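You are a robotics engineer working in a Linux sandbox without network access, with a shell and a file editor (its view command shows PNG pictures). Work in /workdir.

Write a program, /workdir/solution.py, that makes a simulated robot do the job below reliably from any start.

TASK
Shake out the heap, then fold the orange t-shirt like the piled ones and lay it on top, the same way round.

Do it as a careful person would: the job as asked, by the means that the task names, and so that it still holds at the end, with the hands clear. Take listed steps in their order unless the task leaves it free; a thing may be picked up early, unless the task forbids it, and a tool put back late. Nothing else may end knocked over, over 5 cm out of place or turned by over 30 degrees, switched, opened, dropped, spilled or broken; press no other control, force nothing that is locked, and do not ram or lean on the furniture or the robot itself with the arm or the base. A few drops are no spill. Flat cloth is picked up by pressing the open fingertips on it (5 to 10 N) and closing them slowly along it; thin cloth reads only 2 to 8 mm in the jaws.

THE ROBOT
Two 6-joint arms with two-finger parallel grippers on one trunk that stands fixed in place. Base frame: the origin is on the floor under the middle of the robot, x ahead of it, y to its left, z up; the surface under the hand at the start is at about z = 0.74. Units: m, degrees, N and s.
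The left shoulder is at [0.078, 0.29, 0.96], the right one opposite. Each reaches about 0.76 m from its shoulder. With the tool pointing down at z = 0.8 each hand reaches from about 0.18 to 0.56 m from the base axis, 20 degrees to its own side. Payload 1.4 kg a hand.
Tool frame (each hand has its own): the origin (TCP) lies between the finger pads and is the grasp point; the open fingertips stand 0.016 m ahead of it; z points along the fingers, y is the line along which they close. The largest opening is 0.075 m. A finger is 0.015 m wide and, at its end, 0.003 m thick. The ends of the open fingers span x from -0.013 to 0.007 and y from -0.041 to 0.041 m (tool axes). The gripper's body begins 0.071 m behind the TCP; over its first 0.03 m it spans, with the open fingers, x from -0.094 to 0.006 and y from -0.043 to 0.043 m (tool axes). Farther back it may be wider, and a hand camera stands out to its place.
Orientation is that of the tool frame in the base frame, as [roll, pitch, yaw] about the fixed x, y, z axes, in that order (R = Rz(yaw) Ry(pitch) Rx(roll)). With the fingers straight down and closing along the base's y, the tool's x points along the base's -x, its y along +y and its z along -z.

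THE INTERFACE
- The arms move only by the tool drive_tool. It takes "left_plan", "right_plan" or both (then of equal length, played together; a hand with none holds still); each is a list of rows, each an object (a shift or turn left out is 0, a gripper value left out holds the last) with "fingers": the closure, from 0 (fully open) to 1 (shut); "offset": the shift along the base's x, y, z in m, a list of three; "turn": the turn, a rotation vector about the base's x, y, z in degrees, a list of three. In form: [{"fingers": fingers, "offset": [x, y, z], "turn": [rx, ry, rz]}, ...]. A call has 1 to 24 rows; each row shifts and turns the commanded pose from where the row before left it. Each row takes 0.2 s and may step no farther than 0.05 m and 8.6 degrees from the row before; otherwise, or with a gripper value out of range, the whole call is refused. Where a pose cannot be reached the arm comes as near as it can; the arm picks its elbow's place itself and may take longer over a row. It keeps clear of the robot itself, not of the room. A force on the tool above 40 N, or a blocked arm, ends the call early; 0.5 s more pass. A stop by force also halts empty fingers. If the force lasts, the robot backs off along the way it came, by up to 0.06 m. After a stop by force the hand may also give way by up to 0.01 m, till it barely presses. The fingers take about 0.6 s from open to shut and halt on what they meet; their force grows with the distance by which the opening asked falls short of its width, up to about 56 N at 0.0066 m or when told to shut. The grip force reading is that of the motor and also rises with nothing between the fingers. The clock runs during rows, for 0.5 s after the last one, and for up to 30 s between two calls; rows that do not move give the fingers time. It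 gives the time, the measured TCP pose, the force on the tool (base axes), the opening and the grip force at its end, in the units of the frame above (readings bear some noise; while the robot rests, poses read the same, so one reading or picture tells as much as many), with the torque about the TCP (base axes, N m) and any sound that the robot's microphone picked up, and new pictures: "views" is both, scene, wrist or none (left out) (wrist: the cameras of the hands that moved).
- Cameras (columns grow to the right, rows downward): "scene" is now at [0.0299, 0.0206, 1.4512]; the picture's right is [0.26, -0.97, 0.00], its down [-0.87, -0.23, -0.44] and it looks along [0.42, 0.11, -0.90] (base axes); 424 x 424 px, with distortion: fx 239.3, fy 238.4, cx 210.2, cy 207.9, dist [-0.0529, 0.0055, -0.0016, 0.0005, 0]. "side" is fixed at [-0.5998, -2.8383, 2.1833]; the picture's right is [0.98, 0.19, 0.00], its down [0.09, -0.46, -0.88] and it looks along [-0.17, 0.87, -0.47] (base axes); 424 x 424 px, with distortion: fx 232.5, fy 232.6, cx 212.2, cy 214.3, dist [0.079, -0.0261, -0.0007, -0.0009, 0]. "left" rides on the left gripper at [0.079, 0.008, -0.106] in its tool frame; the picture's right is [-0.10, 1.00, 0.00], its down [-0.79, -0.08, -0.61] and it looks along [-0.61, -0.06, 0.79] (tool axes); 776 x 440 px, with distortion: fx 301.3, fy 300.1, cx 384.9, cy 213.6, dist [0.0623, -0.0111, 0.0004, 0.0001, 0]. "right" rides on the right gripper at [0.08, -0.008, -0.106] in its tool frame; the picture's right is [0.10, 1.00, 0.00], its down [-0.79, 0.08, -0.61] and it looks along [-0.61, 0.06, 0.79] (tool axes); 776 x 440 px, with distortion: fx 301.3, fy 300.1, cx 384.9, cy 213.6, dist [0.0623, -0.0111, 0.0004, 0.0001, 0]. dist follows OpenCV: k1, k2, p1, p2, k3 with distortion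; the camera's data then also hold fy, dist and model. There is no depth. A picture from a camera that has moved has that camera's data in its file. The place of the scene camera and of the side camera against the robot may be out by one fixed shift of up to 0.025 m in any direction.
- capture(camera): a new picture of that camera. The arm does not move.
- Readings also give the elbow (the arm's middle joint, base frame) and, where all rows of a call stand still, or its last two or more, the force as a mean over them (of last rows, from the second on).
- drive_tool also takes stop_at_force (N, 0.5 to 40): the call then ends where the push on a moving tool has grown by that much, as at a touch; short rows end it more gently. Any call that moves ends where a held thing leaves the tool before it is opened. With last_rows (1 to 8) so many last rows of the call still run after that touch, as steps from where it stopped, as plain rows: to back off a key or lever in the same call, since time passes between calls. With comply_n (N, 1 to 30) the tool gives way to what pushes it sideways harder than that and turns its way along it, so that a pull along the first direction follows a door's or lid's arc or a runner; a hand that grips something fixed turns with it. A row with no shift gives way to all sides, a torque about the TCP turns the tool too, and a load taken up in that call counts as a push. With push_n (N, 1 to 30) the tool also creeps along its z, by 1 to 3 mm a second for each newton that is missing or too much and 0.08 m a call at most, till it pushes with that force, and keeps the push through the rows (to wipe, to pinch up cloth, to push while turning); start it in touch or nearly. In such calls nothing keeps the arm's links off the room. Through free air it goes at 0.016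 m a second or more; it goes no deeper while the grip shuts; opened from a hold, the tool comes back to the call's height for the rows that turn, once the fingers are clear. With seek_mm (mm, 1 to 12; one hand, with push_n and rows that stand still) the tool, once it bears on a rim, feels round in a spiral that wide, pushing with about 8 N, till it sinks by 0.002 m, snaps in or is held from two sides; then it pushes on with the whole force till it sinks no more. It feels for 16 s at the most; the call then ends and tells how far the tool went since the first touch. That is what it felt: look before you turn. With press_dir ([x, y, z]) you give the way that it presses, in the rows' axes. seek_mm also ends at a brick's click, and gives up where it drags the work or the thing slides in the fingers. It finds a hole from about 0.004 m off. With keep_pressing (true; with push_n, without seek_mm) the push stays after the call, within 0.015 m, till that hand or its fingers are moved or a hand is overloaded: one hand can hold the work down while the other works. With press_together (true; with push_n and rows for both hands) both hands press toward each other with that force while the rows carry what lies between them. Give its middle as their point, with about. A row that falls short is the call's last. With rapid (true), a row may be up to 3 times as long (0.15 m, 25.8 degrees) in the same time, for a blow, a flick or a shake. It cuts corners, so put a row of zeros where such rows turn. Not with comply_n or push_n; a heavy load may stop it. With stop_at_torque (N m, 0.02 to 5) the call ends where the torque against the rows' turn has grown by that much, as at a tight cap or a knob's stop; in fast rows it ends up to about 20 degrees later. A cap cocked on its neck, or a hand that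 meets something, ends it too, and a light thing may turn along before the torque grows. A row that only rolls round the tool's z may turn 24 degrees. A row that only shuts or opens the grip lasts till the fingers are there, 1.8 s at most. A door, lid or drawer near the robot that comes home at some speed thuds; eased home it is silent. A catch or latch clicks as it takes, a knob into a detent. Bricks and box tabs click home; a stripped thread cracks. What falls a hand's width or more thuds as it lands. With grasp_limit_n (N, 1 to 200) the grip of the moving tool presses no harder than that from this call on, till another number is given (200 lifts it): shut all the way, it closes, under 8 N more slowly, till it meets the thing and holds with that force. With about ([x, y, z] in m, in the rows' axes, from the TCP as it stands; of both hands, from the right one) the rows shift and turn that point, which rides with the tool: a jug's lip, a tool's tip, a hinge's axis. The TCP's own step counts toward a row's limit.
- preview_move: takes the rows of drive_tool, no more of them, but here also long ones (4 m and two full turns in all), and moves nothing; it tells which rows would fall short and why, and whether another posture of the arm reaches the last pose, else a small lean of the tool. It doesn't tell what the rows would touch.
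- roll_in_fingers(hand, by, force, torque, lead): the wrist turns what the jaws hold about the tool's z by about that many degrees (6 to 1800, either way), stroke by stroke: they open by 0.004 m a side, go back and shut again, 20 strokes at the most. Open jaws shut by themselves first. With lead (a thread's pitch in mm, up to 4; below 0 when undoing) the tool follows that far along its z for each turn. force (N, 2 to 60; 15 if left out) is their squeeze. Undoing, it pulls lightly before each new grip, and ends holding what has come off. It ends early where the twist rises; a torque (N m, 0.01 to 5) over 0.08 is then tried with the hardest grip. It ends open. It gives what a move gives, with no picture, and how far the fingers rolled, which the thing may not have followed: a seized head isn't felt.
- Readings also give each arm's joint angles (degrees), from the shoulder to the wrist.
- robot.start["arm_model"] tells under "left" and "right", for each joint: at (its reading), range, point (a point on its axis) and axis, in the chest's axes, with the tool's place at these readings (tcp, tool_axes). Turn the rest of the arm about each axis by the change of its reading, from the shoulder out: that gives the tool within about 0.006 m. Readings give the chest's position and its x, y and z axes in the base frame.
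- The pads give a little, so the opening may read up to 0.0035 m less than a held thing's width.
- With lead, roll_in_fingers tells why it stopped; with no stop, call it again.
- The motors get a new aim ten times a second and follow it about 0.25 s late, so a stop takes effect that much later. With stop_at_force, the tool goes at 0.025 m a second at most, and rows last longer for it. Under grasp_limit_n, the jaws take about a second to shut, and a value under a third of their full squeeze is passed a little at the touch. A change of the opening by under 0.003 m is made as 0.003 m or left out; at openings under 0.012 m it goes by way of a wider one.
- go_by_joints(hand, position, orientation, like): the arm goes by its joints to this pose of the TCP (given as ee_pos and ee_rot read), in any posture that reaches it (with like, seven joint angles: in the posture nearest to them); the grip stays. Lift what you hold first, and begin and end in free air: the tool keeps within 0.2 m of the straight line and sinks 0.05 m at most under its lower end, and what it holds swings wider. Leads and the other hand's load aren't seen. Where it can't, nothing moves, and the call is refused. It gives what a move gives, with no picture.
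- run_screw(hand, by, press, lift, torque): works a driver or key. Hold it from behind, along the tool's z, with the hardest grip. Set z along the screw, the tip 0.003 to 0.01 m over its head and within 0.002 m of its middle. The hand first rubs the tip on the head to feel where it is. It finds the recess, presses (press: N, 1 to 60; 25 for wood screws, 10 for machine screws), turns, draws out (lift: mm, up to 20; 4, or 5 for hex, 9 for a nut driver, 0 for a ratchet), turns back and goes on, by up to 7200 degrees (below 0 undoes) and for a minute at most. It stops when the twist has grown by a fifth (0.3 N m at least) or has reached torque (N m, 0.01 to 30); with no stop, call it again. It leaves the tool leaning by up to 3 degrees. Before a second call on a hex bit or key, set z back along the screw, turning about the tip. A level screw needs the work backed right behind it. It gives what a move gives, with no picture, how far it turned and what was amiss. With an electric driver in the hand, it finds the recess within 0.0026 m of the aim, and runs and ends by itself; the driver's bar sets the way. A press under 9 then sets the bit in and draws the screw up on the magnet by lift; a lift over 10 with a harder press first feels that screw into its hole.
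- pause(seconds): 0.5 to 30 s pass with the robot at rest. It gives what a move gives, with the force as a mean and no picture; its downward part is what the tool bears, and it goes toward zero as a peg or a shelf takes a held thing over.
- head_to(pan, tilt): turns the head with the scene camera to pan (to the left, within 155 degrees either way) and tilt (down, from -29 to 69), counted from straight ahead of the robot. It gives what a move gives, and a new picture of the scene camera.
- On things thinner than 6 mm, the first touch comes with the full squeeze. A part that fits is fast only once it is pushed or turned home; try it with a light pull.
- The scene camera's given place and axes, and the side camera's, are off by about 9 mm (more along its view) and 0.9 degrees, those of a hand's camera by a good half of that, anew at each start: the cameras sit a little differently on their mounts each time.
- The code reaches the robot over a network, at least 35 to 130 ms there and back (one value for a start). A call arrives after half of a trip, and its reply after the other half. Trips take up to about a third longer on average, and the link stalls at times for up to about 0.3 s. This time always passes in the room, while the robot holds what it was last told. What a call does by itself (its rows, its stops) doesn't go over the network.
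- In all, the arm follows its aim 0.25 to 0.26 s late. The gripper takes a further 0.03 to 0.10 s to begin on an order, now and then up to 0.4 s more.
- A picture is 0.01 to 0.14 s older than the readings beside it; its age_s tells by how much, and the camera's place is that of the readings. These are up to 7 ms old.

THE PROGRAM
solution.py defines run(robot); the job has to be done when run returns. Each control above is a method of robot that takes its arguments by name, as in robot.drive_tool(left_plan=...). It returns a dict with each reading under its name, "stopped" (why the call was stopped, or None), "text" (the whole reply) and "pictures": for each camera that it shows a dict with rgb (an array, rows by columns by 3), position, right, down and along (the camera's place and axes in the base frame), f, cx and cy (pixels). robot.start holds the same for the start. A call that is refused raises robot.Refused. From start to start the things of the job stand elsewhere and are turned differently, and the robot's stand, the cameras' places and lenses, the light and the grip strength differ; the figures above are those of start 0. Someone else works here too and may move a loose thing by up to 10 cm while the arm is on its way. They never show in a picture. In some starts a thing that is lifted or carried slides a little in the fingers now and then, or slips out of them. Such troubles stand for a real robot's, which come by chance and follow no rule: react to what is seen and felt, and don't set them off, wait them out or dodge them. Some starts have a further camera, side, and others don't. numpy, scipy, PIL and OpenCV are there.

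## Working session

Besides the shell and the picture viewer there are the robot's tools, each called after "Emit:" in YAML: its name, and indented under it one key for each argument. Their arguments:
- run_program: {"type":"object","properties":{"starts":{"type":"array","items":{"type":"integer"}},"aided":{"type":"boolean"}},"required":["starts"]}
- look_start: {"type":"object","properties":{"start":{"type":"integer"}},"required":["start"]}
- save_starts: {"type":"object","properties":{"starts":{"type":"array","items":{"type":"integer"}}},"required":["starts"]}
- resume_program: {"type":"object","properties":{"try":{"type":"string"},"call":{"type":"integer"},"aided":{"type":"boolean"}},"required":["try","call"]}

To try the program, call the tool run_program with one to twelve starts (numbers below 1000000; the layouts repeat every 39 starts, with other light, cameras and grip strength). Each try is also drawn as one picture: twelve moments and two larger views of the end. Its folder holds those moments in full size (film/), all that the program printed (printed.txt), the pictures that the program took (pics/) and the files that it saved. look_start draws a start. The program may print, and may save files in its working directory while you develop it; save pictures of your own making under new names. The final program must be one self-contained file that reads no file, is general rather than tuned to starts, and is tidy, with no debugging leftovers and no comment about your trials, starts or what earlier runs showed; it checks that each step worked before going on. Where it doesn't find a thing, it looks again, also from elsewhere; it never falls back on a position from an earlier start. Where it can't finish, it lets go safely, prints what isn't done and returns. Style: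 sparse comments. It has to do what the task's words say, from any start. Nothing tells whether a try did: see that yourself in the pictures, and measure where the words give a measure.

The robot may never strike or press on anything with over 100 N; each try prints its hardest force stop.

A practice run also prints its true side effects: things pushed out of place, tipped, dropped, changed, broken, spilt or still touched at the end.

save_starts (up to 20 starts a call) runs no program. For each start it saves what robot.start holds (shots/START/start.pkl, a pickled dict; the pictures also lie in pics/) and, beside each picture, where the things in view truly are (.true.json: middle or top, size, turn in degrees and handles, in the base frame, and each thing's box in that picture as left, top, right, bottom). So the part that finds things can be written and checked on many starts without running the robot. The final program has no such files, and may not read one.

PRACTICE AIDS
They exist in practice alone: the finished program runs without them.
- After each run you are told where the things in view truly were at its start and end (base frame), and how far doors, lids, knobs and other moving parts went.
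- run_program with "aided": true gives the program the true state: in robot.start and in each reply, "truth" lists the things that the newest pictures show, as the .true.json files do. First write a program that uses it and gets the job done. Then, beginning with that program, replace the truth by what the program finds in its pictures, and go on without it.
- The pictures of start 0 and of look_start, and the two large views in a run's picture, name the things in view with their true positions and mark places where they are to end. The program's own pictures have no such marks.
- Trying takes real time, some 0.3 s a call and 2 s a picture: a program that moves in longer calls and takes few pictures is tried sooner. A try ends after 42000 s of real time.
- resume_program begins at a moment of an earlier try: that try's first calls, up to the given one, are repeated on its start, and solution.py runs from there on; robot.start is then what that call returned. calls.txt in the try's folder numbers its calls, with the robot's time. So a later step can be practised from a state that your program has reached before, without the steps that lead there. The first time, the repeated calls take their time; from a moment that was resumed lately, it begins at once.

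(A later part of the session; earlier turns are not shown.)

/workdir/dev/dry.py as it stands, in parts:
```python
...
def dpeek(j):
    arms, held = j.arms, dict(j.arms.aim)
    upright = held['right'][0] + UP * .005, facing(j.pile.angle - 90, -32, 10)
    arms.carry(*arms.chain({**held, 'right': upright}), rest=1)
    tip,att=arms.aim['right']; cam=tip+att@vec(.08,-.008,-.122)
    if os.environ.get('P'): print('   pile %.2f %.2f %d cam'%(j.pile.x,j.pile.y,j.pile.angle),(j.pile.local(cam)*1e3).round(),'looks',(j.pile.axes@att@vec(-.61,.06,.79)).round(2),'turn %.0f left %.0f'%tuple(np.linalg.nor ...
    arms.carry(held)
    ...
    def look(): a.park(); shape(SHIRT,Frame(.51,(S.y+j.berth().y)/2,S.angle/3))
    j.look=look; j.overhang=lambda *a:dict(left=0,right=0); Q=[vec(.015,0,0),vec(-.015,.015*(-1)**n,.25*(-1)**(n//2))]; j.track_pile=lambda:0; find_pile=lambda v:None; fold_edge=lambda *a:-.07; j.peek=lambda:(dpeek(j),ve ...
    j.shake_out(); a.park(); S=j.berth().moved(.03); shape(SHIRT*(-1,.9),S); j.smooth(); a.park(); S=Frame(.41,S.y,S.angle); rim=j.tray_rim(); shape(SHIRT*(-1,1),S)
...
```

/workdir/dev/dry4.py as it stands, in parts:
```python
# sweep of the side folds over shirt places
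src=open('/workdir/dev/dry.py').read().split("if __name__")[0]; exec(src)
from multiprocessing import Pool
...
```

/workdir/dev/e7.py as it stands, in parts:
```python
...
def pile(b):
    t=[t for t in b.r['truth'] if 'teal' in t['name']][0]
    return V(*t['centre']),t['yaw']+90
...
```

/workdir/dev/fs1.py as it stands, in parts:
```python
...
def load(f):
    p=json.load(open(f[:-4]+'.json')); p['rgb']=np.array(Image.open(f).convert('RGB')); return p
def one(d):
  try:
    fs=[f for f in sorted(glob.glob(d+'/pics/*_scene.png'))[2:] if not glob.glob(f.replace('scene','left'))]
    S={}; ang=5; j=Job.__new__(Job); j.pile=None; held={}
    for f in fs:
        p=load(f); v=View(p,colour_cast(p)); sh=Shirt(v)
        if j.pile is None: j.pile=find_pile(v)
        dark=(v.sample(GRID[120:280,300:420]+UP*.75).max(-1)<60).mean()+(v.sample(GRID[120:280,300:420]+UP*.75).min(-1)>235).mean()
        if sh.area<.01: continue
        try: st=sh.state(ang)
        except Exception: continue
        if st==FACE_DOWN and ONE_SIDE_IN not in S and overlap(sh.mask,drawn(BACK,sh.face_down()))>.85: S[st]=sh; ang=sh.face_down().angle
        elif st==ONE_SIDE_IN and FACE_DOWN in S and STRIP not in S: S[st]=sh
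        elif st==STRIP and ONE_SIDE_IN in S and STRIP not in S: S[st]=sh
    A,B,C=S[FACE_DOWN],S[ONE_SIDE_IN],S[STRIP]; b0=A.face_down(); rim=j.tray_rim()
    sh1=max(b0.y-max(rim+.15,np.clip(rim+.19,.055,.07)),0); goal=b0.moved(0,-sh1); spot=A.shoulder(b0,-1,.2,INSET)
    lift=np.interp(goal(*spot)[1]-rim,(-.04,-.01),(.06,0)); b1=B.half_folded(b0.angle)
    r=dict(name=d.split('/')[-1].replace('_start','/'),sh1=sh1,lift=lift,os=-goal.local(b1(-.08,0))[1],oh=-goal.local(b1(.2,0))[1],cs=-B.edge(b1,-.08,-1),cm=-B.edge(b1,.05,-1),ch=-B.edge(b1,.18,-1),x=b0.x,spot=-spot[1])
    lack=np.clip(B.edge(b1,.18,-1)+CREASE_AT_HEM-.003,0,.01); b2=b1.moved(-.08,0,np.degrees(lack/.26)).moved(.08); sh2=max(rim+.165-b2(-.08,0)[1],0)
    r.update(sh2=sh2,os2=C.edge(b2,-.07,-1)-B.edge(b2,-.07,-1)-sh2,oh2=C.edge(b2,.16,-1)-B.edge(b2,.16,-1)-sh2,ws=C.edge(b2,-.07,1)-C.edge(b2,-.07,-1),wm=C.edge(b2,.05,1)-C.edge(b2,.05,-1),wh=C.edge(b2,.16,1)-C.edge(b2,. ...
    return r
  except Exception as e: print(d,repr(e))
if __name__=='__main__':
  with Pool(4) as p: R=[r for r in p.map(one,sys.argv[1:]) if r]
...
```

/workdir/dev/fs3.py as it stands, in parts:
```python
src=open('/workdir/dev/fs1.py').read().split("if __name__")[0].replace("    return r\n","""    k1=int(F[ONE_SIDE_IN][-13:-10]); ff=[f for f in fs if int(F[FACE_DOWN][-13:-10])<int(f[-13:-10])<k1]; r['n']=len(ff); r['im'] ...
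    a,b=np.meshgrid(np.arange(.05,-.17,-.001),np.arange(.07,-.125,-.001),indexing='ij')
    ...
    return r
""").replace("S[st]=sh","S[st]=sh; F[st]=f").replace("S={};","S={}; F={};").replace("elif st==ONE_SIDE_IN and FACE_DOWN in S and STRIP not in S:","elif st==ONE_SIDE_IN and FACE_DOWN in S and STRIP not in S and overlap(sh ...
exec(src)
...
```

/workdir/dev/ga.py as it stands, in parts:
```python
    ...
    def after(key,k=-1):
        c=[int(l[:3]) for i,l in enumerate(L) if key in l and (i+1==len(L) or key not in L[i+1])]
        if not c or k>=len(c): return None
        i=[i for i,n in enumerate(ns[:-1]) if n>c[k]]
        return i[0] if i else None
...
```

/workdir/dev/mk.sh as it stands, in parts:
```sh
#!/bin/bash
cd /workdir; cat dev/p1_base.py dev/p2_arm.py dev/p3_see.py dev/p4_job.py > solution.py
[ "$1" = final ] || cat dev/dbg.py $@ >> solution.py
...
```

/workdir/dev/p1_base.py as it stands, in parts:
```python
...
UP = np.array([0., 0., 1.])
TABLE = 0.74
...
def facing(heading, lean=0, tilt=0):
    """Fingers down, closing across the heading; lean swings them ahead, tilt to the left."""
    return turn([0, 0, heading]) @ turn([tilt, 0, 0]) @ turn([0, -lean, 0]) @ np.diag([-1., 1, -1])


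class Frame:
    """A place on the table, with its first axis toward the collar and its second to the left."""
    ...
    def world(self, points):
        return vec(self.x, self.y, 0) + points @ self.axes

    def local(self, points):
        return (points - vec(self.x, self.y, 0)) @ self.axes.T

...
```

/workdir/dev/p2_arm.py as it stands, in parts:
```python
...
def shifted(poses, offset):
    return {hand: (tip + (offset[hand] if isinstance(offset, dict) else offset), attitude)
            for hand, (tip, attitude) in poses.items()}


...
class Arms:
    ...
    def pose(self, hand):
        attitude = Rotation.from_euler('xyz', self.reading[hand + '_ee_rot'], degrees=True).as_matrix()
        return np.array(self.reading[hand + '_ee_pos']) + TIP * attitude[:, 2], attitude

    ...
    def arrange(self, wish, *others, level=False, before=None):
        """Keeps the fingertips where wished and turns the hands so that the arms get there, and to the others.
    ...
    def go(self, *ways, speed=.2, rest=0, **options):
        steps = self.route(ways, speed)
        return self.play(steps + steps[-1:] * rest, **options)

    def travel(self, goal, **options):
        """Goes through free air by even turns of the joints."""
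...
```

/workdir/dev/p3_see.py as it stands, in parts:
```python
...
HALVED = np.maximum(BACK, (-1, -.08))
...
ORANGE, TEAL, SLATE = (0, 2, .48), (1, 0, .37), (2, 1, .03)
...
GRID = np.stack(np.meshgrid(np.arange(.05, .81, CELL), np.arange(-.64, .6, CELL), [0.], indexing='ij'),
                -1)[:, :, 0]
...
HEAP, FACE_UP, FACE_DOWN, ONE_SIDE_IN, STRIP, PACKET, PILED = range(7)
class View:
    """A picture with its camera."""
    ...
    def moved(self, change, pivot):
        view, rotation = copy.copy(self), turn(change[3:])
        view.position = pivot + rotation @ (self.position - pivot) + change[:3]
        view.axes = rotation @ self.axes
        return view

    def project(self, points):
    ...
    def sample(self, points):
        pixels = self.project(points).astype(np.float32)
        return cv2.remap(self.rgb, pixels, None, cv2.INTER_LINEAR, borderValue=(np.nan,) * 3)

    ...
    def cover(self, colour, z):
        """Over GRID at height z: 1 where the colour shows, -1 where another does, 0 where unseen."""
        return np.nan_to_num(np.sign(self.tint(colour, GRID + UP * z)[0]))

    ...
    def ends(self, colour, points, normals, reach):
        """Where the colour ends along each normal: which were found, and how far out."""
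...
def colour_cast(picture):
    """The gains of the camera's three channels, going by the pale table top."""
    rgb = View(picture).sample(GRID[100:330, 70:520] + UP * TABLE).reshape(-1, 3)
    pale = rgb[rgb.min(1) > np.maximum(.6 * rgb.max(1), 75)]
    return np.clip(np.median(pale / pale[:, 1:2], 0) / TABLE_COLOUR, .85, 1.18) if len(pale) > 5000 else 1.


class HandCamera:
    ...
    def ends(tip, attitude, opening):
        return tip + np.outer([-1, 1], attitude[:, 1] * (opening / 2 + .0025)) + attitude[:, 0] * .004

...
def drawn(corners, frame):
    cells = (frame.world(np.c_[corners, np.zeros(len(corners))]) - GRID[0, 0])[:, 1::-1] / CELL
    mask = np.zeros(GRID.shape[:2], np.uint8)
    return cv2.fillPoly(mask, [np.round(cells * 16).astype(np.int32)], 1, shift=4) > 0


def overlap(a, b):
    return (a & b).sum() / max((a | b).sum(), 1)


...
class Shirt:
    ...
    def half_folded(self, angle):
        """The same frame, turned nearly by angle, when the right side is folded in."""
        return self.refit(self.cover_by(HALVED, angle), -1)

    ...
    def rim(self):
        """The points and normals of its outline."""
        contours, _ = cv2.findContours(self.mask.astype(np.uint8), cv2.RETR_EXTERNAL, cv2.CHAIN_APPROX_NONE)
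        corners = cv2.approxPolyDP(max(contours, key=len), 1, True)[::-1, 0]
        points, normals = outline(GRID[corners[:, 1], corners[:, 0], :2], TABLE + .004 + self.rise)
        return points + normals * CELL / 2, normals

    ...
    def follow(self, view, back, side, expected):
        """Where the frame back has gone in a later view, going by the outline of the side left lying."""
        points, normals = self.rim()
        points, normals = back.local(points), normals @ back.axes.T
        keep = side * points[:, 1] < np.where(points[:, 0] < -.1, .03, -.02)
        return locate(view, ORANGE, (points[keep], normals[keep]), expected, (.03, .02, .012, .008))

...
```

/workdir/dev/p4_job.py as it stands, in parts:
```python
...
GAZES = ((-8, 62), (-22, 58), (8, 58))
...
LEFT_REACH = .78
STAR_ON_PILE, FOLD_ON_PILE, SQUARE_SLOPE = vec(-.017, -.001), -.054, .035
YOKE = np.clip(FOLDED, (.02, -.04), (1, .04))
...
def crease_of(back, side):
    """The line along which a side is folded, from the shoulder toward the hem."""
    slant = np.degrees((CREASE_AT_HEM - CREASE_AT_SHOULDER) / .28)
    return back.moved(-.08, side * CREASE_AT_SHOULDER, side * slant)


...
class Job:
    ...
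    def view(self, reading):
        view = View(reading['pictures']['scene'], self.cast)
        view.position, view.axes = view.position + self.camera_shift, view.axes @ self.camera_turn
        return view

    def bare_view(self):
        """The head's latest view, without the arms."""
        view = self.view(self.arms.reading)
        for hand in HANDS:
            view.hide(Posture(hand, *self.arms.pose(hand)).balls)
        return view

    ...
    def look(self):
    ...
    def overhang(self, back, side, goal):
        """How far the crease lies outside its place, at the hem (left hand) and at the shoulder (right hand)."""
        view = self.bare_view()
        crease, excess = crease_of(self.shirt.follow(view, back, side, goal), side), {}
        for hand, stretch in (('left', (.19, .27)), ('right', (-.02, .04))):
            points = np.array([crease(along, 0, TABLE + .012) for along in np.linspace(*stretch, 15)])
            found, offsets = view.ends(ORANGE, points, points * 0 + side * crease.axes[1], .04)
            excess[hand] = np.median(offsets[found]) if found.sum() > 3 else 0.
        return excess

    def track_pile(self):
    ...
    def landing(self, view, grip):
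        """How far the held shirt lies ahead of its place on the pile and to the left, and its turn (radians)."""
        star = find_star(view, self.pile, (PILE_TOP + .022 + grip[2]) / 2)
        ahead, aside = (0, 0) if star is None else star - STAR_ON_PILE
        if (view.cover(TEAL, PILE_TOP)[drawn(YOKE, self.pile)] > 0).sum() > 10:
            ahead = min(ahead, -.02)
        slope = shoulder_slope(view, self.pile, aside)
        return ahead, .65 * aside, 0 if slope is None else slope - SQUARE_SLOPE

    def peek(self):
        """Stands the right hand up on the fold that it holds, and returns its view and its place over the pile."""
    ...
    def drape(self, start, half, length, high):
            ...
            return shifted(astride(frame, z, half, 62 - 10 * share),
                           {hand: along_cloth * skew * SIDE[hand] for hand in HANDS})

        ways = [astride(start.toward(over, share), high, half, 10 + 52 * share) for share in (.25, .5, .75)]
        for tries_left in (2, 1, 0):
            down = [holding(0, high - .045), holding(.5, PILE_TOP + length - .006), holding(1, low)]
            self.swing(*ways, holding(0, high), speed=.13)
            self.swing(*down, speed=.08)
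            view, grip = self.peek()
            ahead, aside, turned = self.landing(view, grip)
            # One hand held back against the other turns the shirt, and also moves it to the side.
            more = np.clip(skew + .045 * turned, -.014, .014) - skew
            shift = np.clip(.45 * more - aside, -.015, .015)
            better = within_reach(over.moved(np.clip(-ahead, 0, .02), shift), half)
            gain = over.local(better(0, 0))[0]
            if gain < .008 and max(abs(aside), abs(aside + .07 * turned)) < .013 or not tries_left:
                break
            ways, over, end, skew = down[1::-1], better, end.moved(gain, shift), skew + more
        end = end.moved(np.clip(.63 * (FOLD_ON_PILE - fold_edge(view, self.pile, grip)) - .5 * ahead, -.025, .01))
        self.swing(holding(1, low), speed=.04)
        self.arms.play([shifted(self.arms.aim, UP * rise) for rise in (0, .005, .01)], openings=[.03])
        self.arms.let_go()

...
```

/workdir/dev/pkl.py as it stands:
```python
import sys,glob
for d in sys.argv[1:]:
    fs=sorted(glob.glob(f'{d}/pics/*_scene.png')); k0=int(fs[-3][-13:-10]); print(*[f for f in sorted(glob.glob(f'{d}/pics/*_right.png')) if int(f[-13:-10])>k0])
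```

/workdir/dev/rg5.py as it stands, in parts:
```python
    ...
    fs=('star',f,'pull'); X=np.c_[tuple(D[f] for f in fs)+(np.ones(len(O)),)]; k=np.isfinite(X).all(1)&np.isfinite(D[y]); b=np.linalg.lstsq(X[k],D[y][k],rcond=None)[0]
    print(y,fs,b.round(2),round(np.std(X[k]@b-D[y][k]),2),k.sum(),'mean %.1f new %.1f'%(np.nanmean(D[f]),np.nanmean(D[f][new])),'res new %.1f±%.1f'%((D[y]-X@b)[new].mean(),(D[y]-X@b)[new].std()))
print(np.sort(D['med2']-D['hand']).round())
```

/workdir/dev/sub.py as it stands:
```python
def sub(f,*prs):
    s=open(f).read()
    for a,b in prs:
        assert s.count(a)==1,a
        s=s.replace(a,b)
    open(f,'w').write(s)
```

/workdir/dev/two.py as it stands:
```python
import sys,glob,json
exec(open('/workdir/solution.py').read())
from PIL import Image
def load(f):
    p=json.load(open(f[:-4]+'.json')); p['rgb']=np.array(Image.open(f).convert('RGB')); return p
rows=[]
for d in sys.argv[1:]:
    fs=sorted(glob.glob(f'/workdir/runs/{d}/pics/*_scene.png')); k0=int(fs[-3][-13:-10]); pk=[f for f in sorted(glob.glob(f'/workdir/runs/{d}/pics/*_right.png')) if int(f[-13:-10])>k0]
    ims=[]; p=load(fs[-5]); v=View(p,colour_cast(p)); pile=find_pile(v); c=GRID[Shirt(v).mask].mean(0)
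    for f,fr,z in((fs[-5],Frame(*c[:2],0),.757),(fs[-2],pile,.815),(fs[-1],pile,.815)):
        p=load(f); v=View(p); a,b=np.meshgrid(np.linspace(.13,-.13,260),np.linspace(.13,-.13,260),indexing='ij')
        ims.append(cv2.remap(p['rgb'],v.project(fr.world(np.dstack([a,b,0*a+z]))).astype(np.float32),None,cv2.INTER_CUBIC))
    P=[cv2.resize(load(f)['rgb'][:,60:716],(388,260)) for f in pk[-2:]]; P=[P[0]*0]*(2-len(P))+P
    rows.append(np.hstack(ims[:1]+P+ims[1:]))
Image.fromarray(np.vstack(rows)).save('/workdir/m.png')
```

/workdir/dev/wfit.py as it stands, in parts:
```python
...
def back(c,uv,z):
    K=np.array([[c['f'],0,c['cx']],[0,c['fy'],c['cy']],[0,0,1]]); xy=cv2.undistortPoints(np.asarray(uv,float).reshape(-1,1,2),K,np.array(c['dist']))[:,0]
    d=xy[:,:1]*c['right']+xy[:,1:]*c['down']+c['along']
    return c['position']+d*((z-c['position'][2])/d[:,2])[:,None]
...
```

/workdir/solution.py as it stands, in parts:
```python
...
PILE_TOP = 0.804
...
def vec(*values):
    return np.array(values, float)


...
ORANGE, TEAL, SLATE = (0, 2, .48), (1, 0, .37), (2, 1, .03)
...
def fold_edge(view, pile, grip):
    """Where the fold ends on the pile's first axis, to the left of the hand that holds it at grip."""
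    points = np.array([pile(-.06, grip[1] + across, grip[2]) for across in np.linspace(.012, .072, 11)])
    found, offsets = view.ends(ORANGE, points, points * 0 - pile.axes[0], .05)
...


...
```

View /workdir/m.png

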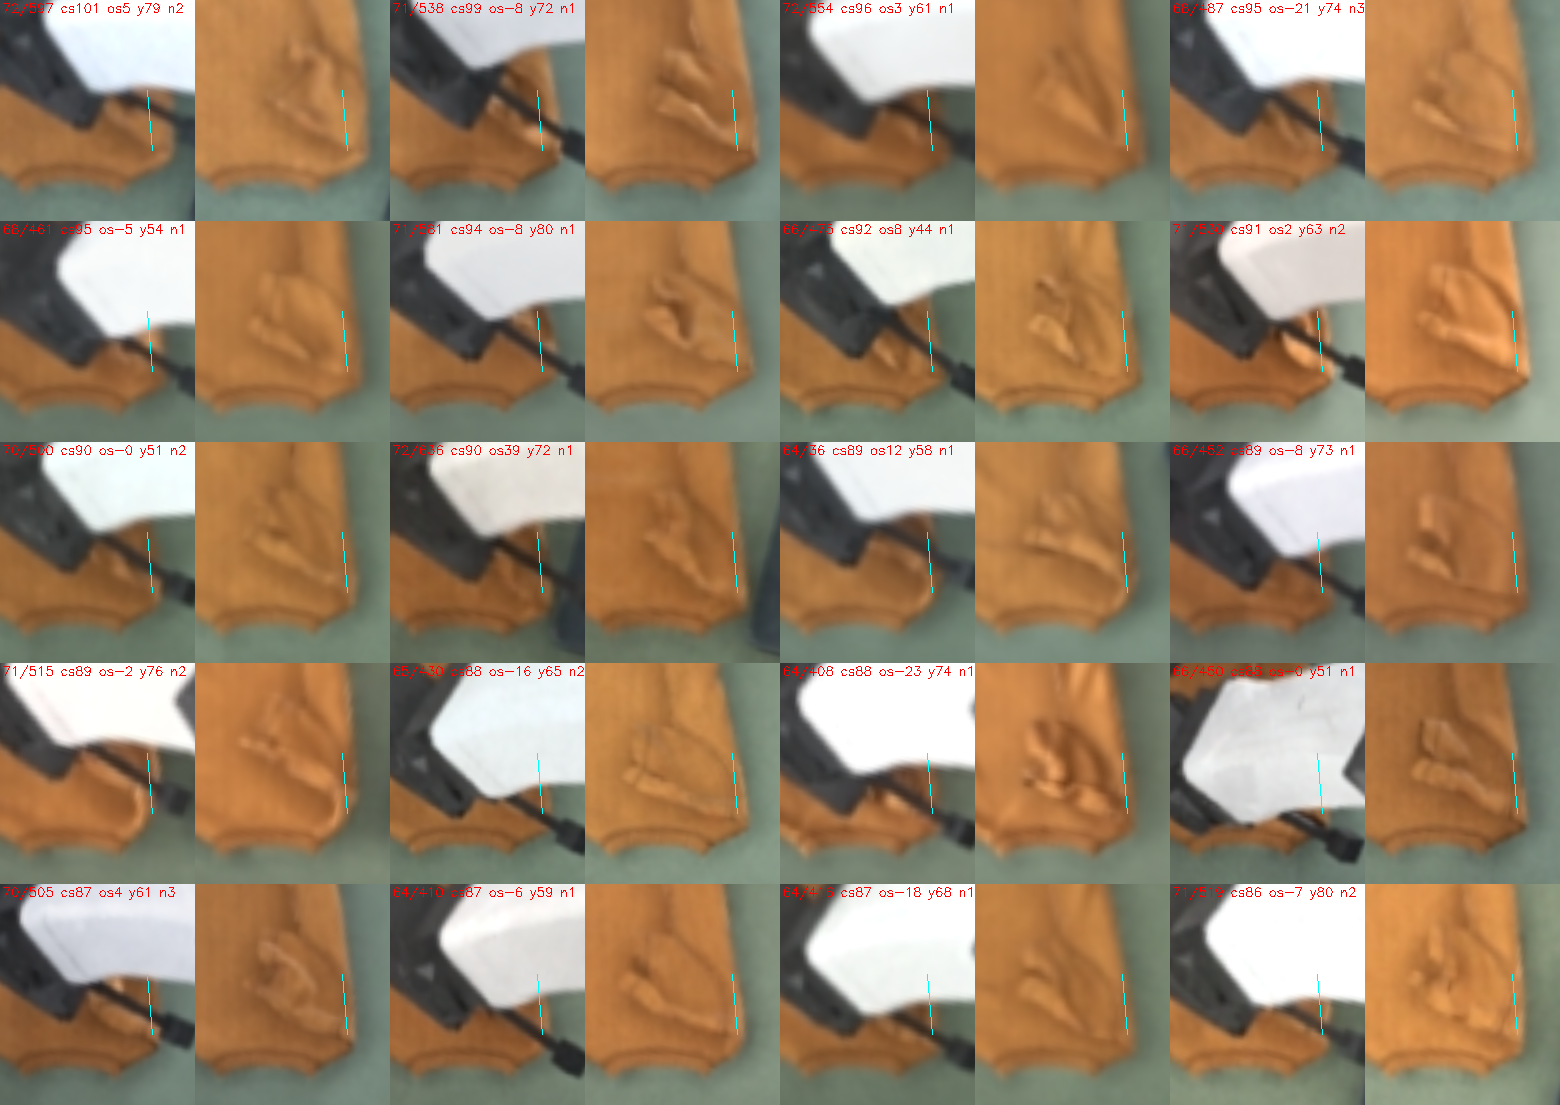

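```bash
cd /workdir; cat > dev/fs4.py <<'E'
src=open('/workdir/dev/fs1.py').read().split("if __name__")[0].replace("    return r\n","""    K=[int(F[s][-13:-10]) for s in(FACE_DOWN,ONE_SIDE_IN,STRIP)]; out=[]
    for side,sh,back,g,lo,hi,after in((-1,A,b0,goal,K[0],K[1],B),(1,B,b2,b2.moved(0,sh2),K[1],K[2],C)):
        ff=[f for f in fs if lo<int(f[-13:-10])<hi]
        if not ff: continue
        p=load(ff[-1]); v=View(p,colour_cast(p)); cr=crease_of(sh.follow(v,back,side,g),side); o=dict(name=r['name'],side=side,n=len(ff))
        for tag,w in(('',v),('_end',after.view)):
            c=cr.local(GRID[w.cover(ORANGE,TABLE+.012)>0])[:,:2]*(1,side); c=c[np.abs(c[:,1])<.045]
            for k,(a,b) in dict(h=(.19,.27),s=(-.035,.02)).items():
                m=c[(c[:,0]>a)&(c[:,0]<b),1]; o[k+tag]=np.sort(m)[-6] if len(m)>6 else np.nan
        pts=np.array([cr(a,0,TABLE+.012) for a in np.linspace(.19,.27,15)]); f,of=v.ends(ORANGE,pts,pts*0+side*cr.axes[1],.04); o['hold']=np.median(of[f]) if f.sum()>3 else np.nan
        o['cs']=r['cs'] if side<0 else r['ws']-r['cs']; out.append(o)
    return out
""").replace("S[st]=sh","S[st]=sh; F[st]=f").replace("S={};","S={}; F={};").replace("elif st==ONE_SIDE_IN and FACE_DOWN in S and STRIP not in S:","elif st==ONE_SIDE_IN and FACE_DOWN in S and STRIP not in S and overlap(sh.mask,drawn(HALVED,sh.half_folded(ang)))>.75:")
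exec(src)
with Pool(4) as p: R=[o for r in p.map(one,sys.argv[1:]) if r for o in r if o['name']!='069/467']
pickle.dump(R,open('/tmp/fs4.pkl','wb'))
for side in(-1,1):
    Q=[r for r in R if r['side']==side]; D={k:np.array([r[k] for r in Q])*1e3 for k in Q[0] if k!='name'}
    print('side',side,np.bincount([r['n'] for r in Q]),{k:'%.1f±%.1f'%(np.nanmean(v),np.nanstd(v)) for k,v in D.items() if k not in('side','n')})
    for a,b in(('s','s_end'),('s','cs'),('h','h_end'),('hold','h_end'),('hold','h')):
        k=np.isfinite(D[a]+D[b]); print('  ',a,b,'corr %.2f diff %.1f±%.1f'%(np.corrcoef(D[a][k],D[b][k])[0,1],(D[b]-D[a])[k].mean(),(D[b]-D[a])[k].std()))
    print('  by s  ',[(Q[i]['name'][4:],int(D['s'][i]),int(D['s_end'][i])) for i in np.argsort(-D['s'])[:16]])
    print('  by end',[(Q[i]['name'][4:],int(D['s'][i]),int(D['s_end'][i])) for i in np.argsort(-D['s_end'])[:16]])
E
python dev/fs4.py $(ls -d runs/06[4-9]_start*/pics runs/07*/pics | sed 's/\/pics//') | grep -v KeyE
```

```text
side -1 [ 0 63 18  6] {'h': '-1.5±5.9', 's': '-1.4±10.4', 'h_end': '-0.8±5.9', 's_end': '1.1±9.2', 'hold': '-2.3±5.6', 'cs': '80.0±9.2'}
   s s_end corr 0.97 diff 2.4±2.7
   s cs corr 0.88 diff 81.4±4.9
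   h h_end corr 0.88 diff 0.7±2.9
   hold h_end corr 0.87 diff 1.6±2.9
   hold h corr 0.99 diff 0.8±1.0
  by s   [('477', 29, 30), ('597', 19, 20), ('538', 18, 19), ('554', 14, 15), ('581', 14, 16), ('487', 13, 14), ('461', 11, 14), ('636', 10, 10), ('505', 10, 9), ('475', 9, 10), ('530', 8, 10), ('500', 8, 9), ('519', 7, 8), ('430', 7, 9), ('468', 6, 7), ('410', 6, 7)]
  by end [('477', 29, 30), ('597', 19, 20), ('538', 18, 19), ('581', 14, 16), ('554', 14, 15), ('487', 13, 14), ('461', 11, 14), ('475', 9, 10), ('636', 10, 10), ('530', 8, 10), ('500', 8, 9), ('505', 10, 9), ('430', 7, 9), ('36', 6, 8), ('450', 3, 8), ('519', 7, 8)]
side 1 [ 0 79  8] {'h': '-4.5±6.0', 's': '-2.0±7.0', 'h_end': '-3.6±5.8', 's_end': '-1.0±6.7', 'hold': '-4.6±5.8', 'cs': '76.4±5.5'}
   s s_end corr 0.93 diff 0.7±2.5
   s cs corr 0.72 diff 78.0±4.9
   h h_end corr 0.94 diff 0.9±2.1
   hold h_end corr 0.90 diff 0.9±2.6
   hold h corr 0.97 diff 0.1±1.6
  by s   [('519', 14, 7), ('475', 9, 11), ('416', 8, 8), ('659', 8, 8), ('614', 8, 4), ('484', 8, 10), ('491', 7, 9), ('454', 7, 6), ('542', 7, 6), ('562', 5, 8), ('464', 5, 6), ('448', 5, 5), ('450', 5, 2), ('443', 4, 6), ('535', 4, 5), ('543', 4, 6)]Traceback (most recent call last):
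  File "/workdir/dev/fs4.py", line 23, in <module>
    print('  by end',[(Q[i]['name'][4:],int(D['s'][i]),int(D['s_end'][i])) for i in np.argsort(-D['s_end'])[:16]])
                                        ~~~^^^^^^^^^^^
ValueError: cannot convert float NaN to integer
```

```bash
cd /workdir; python dev/pk12.py $(python dev/pkl.py /workdir/runs/07[012]_start*); python dev/pk14.py; python dev/pk15.py; cat > dev/pk16.py <<'E'
import pickle,numpy as np,sys
E={o['name']:o for o in pickle.load(open('/tmp/pk15.pkl','rb'))}
for o in pickle.load(open('/tmp/pk14.pkl','rb')):
    if o['name'][:3] not in sys.argv[1:]: continue
    o=E.get(o['name'],o); med=np.nanmedian(o['prof'][:11]); mv=np.clip(.63*(-.054-med)-.5*(o['star']+.017),-.025,.01)
    print(o['name'],'med %.0f move %.0f'%(med*1e3,mv*1e3),*('%s %.0f'%(k,o[k]*1e3) for k in('star','aside','sl','hand','hz','hy','edge','end','near','far','left','right') if k in o and np.isfinite(o[k])))
E
python dev/pk16.py 072; python dev/two.py 072_start659 072_start636 072_start597 072_start621
```

```text
66
072/554:115 med -60 move 9 star -27 aside -13 sl 0 hand -43 hz 834 hy -61 edge -22 end -26 near -2 far -1 left -4 right 11
072/562:108 med -62 move 9 star -24 aside -17 sl -8 hand -42 hz 843 hy -59 edge -5
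072/562:113 med -58 move 6 star -25 aside -9 sl -0 hand -36 hz 842 hy -48 edge 0 end -31 near 3 far -10 left 4 right 0
072/574:102 med -57 move -2 star -10 aside 15 sl 7 hand -50 hz 836 hy -33 edge 27
072/574:107 med -57 move -4 star -5 aside 2 sl -5 hand -52 hz 837 hy -46 edge 18 end -14 near -10 far -2 left 1 right -2
072/577:106 med -63 move 6 star -17 aside 16 sl 29 hand -42 hz 842 hy -42 edge -5
072/577:111 med -60 move 6 star -21 aside 6 sl 13 hand -51 hz 841 hy -48 edge -5 end -31 near 6 far -4 left -6 right 4
072/582:106 med -60 move 0 star -10 aside -13 sl -24 hand -49 hz 841 hy -62 edge 16
072/582:111 med -57 move -2 star -9 aside -15 sl -8 hand -39 hz 841 hy -64 edge 16
072/582:116 med -59 move -2 star -7 aside -8 sl -3 hand -39 hz 840 hy -57 edge 18 end -24 near -8 far -1 left -4 right 7
072/597:118 med -76 move 10 star -45 aside -8 sl 14 hand -56 hz 839 hy -64 edge -27
072/597:123 med -57 move 7 star -26 aside -3 sl 9 hand -41 hz 838 hy -61 edge -6
072/597:128 med -50 move -3 star -16 aside 1 sl 11 hand -35 hz 839 hy -58 edge -9 end -17 near 0 far -3 left 18 right 8
072/614:109 med -51 move -1 star -19 aside -12 sl -6 hand -42 hz 842 hy -55 edge -2
072/614:114 med -46 move -6 star -16 aside -4 sl -0 hand -37 hz 843 hy -48 edge -0 end -17 near -14 far 0 left 9 right -1
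072/620:110 med -65 move 10 star -26 aside -1 sl 14 hand -53 hz 847 hy -47 edge -10
072/620:115 med -57 move 2 star -16 aside -0 sl 6 hand -48 hz 857 hy -45 edge 5 end -19 near 4 far -5 left -4 right -7
072/621:108 med -54 move 2 star -21 aside -15 sl -31 hand -41 hz 839 hy -53 edge -10
072/621:113 med -54 move 1 star -20 aside -7 sl -15 hand -34 hz 838 hy -47 edge -6
072/621:118 med -55 move 3 star -21 aside -4 sl -4 hand -33 hz 838 hy -45 edge -5 end -27 near -10 far 4 left 11 right 8
072/636:115 med -61 move 7 star -21 aside -6 sl 12 hand -36 hz 832 hy -56 edge -8 end -24 near 0 far -7 left -1 right 8
072/653:107 med -65 move 5 star -13 aside -11 sl -10 hand -44 hz 841 hy -47 edge -1
072/653:112 med -64 move 5 star -15 aside -2 sl 0 hand -42 hz 840 hy -38 edge 0 end -18 near 1 far -4 left 7 right -9
072/659:108 med -66 move 10 star -26 aside 5 sl 16 hand -43 hz 839 hy -47 edge -9 end -47 near 25 far -22 left 11 right 2
```

View /workdir/m.png

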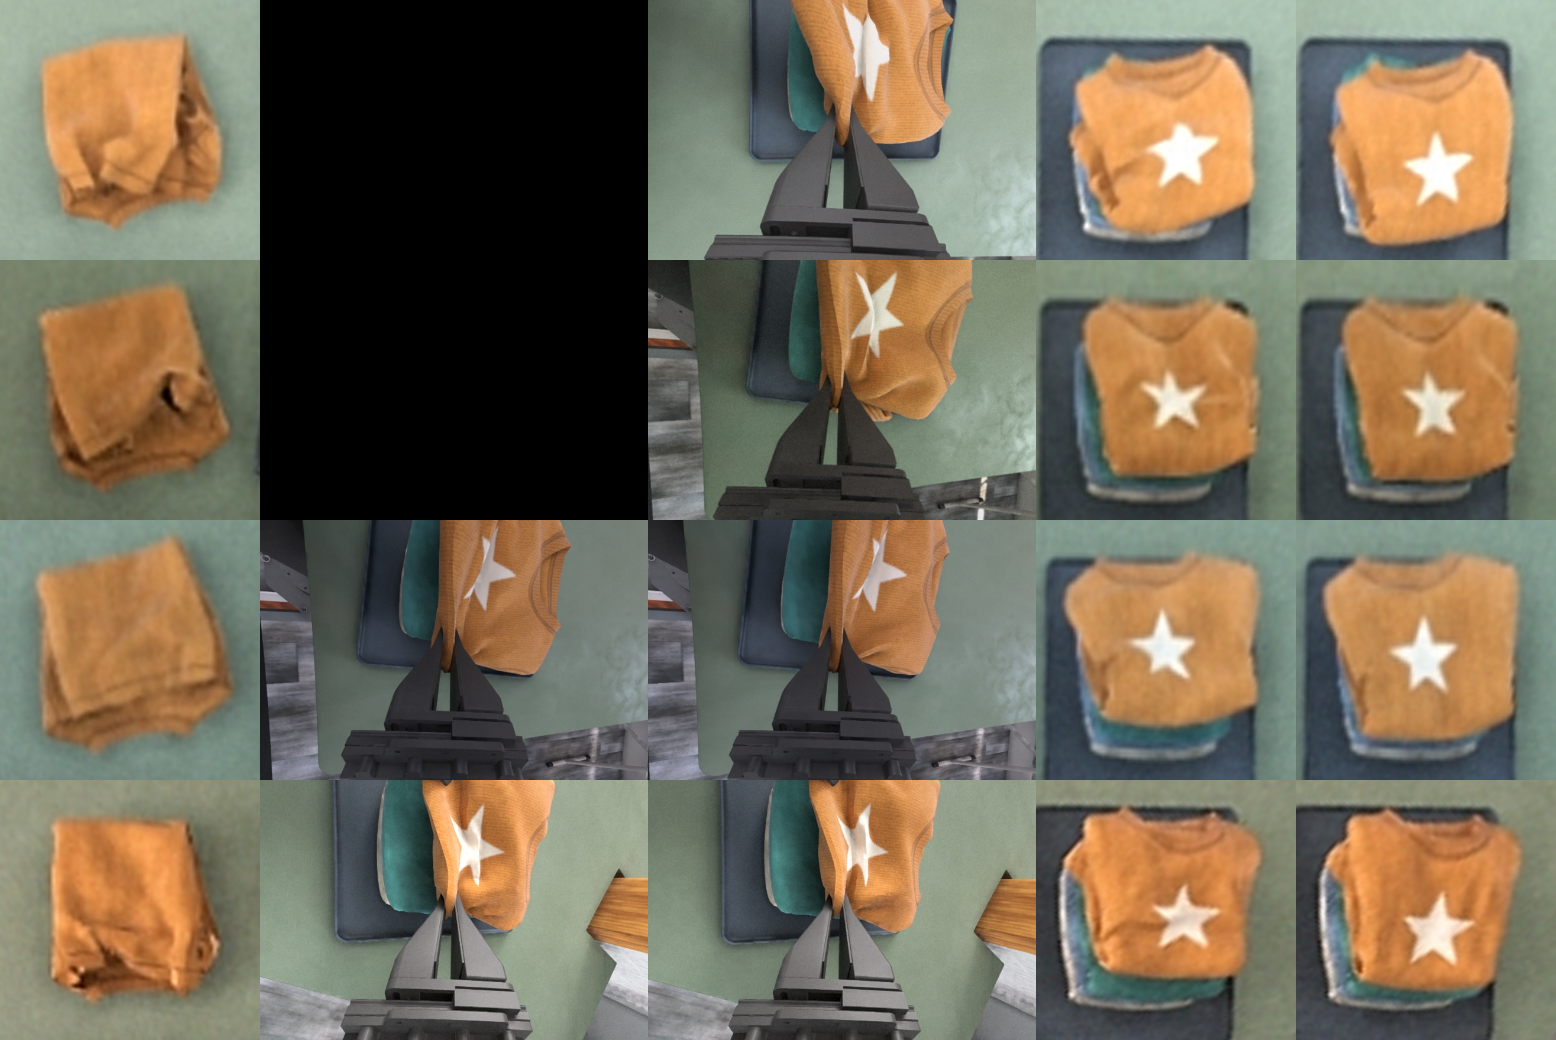

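```bash
cd /workdir; python - <<'E'
exec(open('dev/sub.py').read())
sub('dev/p4_job.py',('''        view = self.bare_view()
        crease, excess = crease_of(self.shirt.follow(view, back, side, goal), side), {}
        for hand, stretch in (('left', (.19, .27)), ('right', (-.02, .04))):
            points = np.array([crease(along, 0, TABLE + .012) for along in np.linspace(*stretch, 15)])
            found, offsets = view.ends(ORANGE, points, points * 0 + side * crease.axes[1], .04)
            excess[hand] = np.median(offsets[found]) if found.sum() > 3 else 0.
        return excess
''','''        crease, excess = crease_of(self.shirt.follow(self.bare_view(), back, side, goal), side), {}
        along, across, _ = crease.local(GRID[self.view(self.arms.reading).cover(ORANGE, TABLE + .012) > 0]).T
        for hand, first, last in (('left', .19, .27), ('right', -.035, .02)):
            offsets = side * across[(first < along) & (along < last) & (np.abs(across) < .045)]
            excess[hand] = np.sort(offsets)[-6] if len(offsets) > 6 else 0.
        return excess
'''),
('''        if (view.cover(TEAL, PILE_TOP)[drawn(YOKE''','''        ahead = .5 * ahead + .63 * (fold_edge(view, self.pile, grip) - FOLD_ON_PILE)
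        if (view.cover(TEAL, PILE_TOP)[drawn(YOKE'''),
('''            view, grip = self.peek()
            ahead, aside, turned = self.landing(view, grip)
''','''            ahead, aside, turned = self.landing(*self.peek())
'''),
('np.clip(.63 * (FOLD_ON_PILE - fold_edge(view, self.pile, grip)) - .5 * ahead, -.025, .01)','np.clip(-ahead, -.025, .01)'),
('-.054, .035','-.056, .035'))
sub('dev/dry.py',('j.peek=lambda:(dpeek(j),vec(-.01,0,.84))','j.peek=lambda:(dpeek(j),0)'))
E
python dev/dry.py 8; dev/mk.sh final; cp solution.py /tmp/sol_073.py; tail -22 runs/072_start659/calls.txt; cat dev/mk.sh; grep -n "477" -c /dev/null; python - <<'E'
import pickle
print([r for r in pickle.load(open('/tmp/fs4.pkl','rb')) if '477' in r['name']])
E
```

```text
8 t 187 {}
1338 solution.py
86 229.9 s drive_tool
87 231.9 s drive_tool
88 233.5 s drive_tool
89 234.8 s drive_tool
90 240.8 s drive_tool
91 241.8 s drive_tool
92 243.9 s drive_tool
93 247.9 s drive_tool
94 248.0 s capture
95 250.8 s drive_tool
96 251.8 s drive_tool
97 254.9 s drive_tool
98 256.3 s drive_tool
99 257.1 s drive_tool
100 260.3 s drive_tool
101 261.6 s drive_tool
102 262.4 s drive_tool
103 265.7 s drive_tool
104 267.1 s drive_tool
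105 268.0 s drive_tool
106 270.6 s drive_tool
107 270.6 s capture
#!/bin/bash
cd /workdir; cat dev/p1_base.py dev/p2_arm.py dev/p3_see.py dev/p4_job.py > solution.py
[ "$1" = final ] || cat dev/dbg.py $@ >> solution.py
python3 -m py_compile solution.py && wc -l solution.py
0
[{'name': '066/477', 'side': -1, 'n': 2, 'h': np.float64(0.0019551079813799398), 's': np.float64(0.02990017134224559), 'h_end': np.float64(0.005362268676337334), 's_end': np.float64(0.030674791795990315), 'hold': np.float64(0.0006733698001147076), 'cs': np.float64(0.08443052198951899)}, {'name': '066/477', 'side': 1, 'n': 1, 'h': np.float64(-0.012458923577204298), 's': np.float64(-0.008488473173613727), 'h_end': np.float64(-0.014928730405345418), 's_end': np.float64(-0.008488473173613727), 'hold': np.float64(-0.012957257940317789), 'cs': np.float64(0.06766824693084757)}]
```

```bash
cd /workdir; sed -i 's/-.056, .035/-.054, .035/' dev/p4_job.py; python - <<'E'
import pickle,numpy as np
R=pickle.load(open('/tmp/fs4.pkl','rb'))
for side in(-1,1):
    Q=[r for r in R if r['side']==side]; e=np.array([r['s_end']-r['cs']+.079 for r in Q])*1e3
    print([(Q[i]['name'],int(e[i])) for i in np.argsort(-np.nan_to_num(np.abs(e)))[:8]])
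E
cat > dev/t477.py <<'E'
src=open('/workdir/dev/fs1.py').read().split("if __name__")[0].replace("    return r\n","""    K=[int(F[s][-13:-10]) for s in(FACE_DOWN,ONE_SIDE_IN,STRIP)]; out=[]
    for side,sh,back,g,lo,hi,after in((-1,A,b0,goal,K[0],K[1],B),(1,B,b2,b2.moved(0,sh2),K[1],K[2],C)):
        ff=[f for f in fs if lo<int(f[-13:-10])<hi]
        p=load(ff[-1]); v=View(p,colour_cast(p)); fr=sh.follow(v,back,side,g); n=260
        x,y=np.meshgrid(np.linspace(.7,.22,n),np.linspace(.34,-.14,n),indexing='ij')
        for w in(sh.view,v,after.view):
            im=np.nan_to_num(w.sample(np.dstack([x,y,0*x+.745]))).clip(0,255).astype(np.uint8)
            for q in (fr if w is not sh.view else back).world(back.local(sh.rim()[0])): cv2.circle(im,[int((.34-q[1])/.48*n),int((.7-q[0])/.48*n)],1,(0,255,255),-1)
            out.append(im)
    return np.hstack(out)
""").replace("S[st]=sh","S[st]=sh; F[st]=f").replace("S={};","S={}; F={};").replace("elif st==ONE_SIDE_IN and FACE_DOWN in S and STRIP not in S:","elif st==ONE_SIDE_IN and FACE_DOWN in S and STRIP not in S and overlap(sh.mask,drawn(HALVED,sh.half_folded(ang)))>.75:")
exec(src)
Image.fromarray(np.vstack([one(d) for d in sys.argv[1:]])).save('/workdir/m.png')
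E
python dev/t477.py runs/066_start477 runs/072_start636 runs/072_start597
```

```text
[('066/477', 25), ('071/515', -18), ('069/464', 6), ('066/439', 5), ('072/653', 4), ('066/452', -3), ('069/468', 3), ('065/429', -2)]
[('068/457', -19), ('070/497', -9), ('071/535', 8), ('066/475', 7), ('064/416', 7), ('071/542', 7), ('066/448', 6), ('069/484', 6)]
```

View /workdir/m.png

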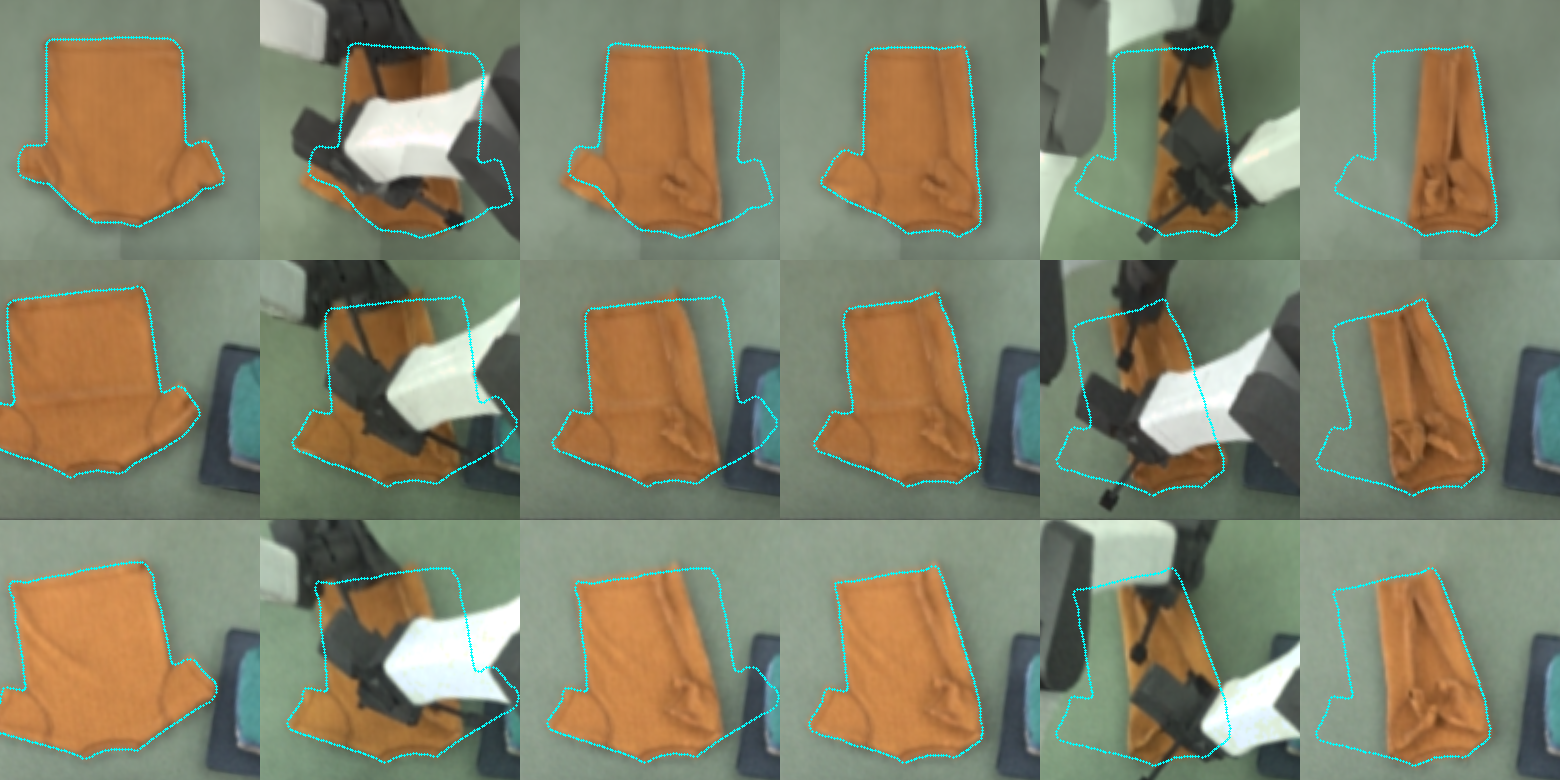

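```bash
cd /workdir; cat > dev/t_stroke.py <<'E'


def run(robot):
    job = Job(robot); arms = job.arms
    job.gaze, job.state = GAZES[0], PILED
    job.pile = arms.pile = Frame(.398, -.169, 6)
    def report(tag):
        job.look(); r = robot.capture(camera='scene')
        for t in r['truth']['things'] if isinstance(r['truth'], dict) else r['truth']:
            if 'orange' in t['name']: print(tag, 'centre', (job.pile.local(np.array(t['centre'])) * 1e3).round(), 'neck', (job.pile.local(np.array(t['neck'])) * 1e3).round(), 'hem', (job.pile.local(np.array(t['own_corners'][:2])) * 1e3).round().ravel())
            elif 'fold' in t['name'] or 'tray' in t['name']: print('   ', t['name'], t['centre'], t['yaw'])
    report('before')
    for spot, z, way in (((0, 0), .012, (.02, 0)), ((0, 0), .005, (.02, 0)), ((0, 0), .005, (0, -.02)), ((0, 0), -.002, (0, .02))):
        wish = {'right': (job.pile(*spot, PILE_TOP + z), facing(job.pile.angle, -10))}
        arms.travel(arms.arrange(shifted(wish, UP * .11)))
        down = arms.arrange(wish, shifted(wish, UP * .06), level=True)
        arms.go(shifted(down, UP * .06), openings=[.056], rest=2); f0 = np.array(arms.reading['right_force'])
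        arms.go(down, speed=.025, rest=1, stop_at_force=20)
        print(' down', (job.pile.local(arms.pose('right')[0]) * 1e3).round(), (arms.reading['right_force'] - f0).round(1))
        end = shifted(down, vec(*way, 0) @ job.pile.axes)
        arms.go(end, speed=.025, rest=1, stop_at_force=20)
        print(' end', (job.pile.local(arms.pose('right')[0]) * 1e3).round(), (arms.reading['right_force'] - f0).round(1))
        arms.go(shifted(end, UP * .06), speed=.08)
        arms.go(arms.arrange(shifted(wish, UP * .11)))
        report(str((z, way)))
E
cat dev/p1_base.py dev/p2_arm.py dev/p3_see.py dev/p4_job.py dev/t_stroke.py > solution.py
```

```text
(no output)
```

Emit:
resume_program:
  try: "072_start659"
  call: 94
  aided: true

```text
start 659: the program ran to its end; ended at 307 s after 39 calls; force stops 0; side effects: none; picture: runs/073_start659/film.png
truly, at the start (base frame, m): orange baby t-shirt middle [0.383, 0.26, 0.742], its own corners (two of the hem, then the upper outer ends) [[0.196, 0.389, 0.742], [0.205, 0.12, 0.744], [0.477, 0.054, 0.743], [0.463, 0.472, 0.743]], the middle of its top edge [0.543, 0.265, 0.742], 100% lying open; folded teal t-shirt middle [0.398, -0.169, 0.794], turned -84.0 degrees; folded blue t-shirt middle [0.403, -0.163, 0.774], turned -83.0 degrees; folded cream t-shirt middle [0.401, -0.168, 0.754], turned -85.0 degrees; clothes tray middle [0.399, -0.168, 0.746], turned -84.0 degrees
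truly, at the end (base frame, m): orange baby t-shirt middle [0.374, -0.17, 0.818], its own corners (two of the hem, then the upper outer ends) [[0.418, -0.122, 0.808], [0.454, -0.208, 0.814], [0.37, -0.2, 0.814], [0.379, -0.161, 0.809]], the middle of its top edge [0.474, -0.162, 0.806], 31% lying open
before centre [-26.   1. 822.] neck [ 69.   1. 806.] hem [ 20.  36. 812.  52. -42. 813.]
 down [  3.  -1. 823.] [ 0.8 -0.1  1.1]
 end [ 16.  -1. 821.] [-4.5  0.3 -0.6]
(0.012, (0.02, 0)) centre [-22.   1. 821.] neck [ 74.   1. 806.] hem [ 23.  40. 808.  54. -43. 813.]
 down [  2.  -1. 818.] [1.  0.6 1.8]
 end [ 11.  -2. 817.] [-3.1 -0.8  0.7]
(0.005, (0.02, 0)) centre [-21.   1. 821.] neck [ 75.  -1. 806.] hem [ 23.  41. 808.  55. -44. 813.]
 down [  3.  -1. 818.] [2.2 0.2 1.7]
 end [  2. -12. 814.] [1.7 2.5 2. ]
(0.005, (0, -0.02)) centre [-22.  -3. 820.] neck [ 76.  -9. 806.] hem [ 23.  41. 807.  53. -48. 814.]
 down [  3.  -0. 816.] [1.7 0.2 3.4]
 end [  0.  11. 814.] [-1.4 -3.4  3.2]
(-0.002, (0, 0.02)) centre [-24.   2. 818.] neck [ 76.  -1. 806.] hem [ 25.  45. 808.  52. -45. 814.]
```

```bash
cd /workdir; cp /tmp/sol_073.py solution.py; cat > dev/tv.py <<'E'
import sys,glob,json
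exec(''.join(open('/workdir/dev/'+f).read() for f in ('p1_base.py','p2_arm.py','p3_see.py','p4_job.py')))
from PIL import Image
def load(f):
    p=json.load(open(f[:-4]+'.json')); p['rgb']=np.array(Image.open(f).convert('RGB')); return p
pile=Frame(*map(float,sys.argv[2:5])); T=[]
for f in sorted(glob.glob(f'/workdir/runs/{sys.argv[1]}/pics/*_scene.png'))[1::2]:
    p=load(f); v=View(p); a,b=np.meshgrid(np.linspace(.14,-.14,300),np.linspace(.14,-.14,300),indexing='ij')
    T.append(cv2.remap(p['rgb'],v.project(pile.world(np.dstack([a,b,0*a+.815]))).astype(np.float32),None,cv2.INTER_CUBIC))
Image.fromarray(np.hstack(T[-5:])).save('/workdir/m.png')
E
python dev/tv.py 073_start659 .398 -.169 6
```

```text
(no output)
```

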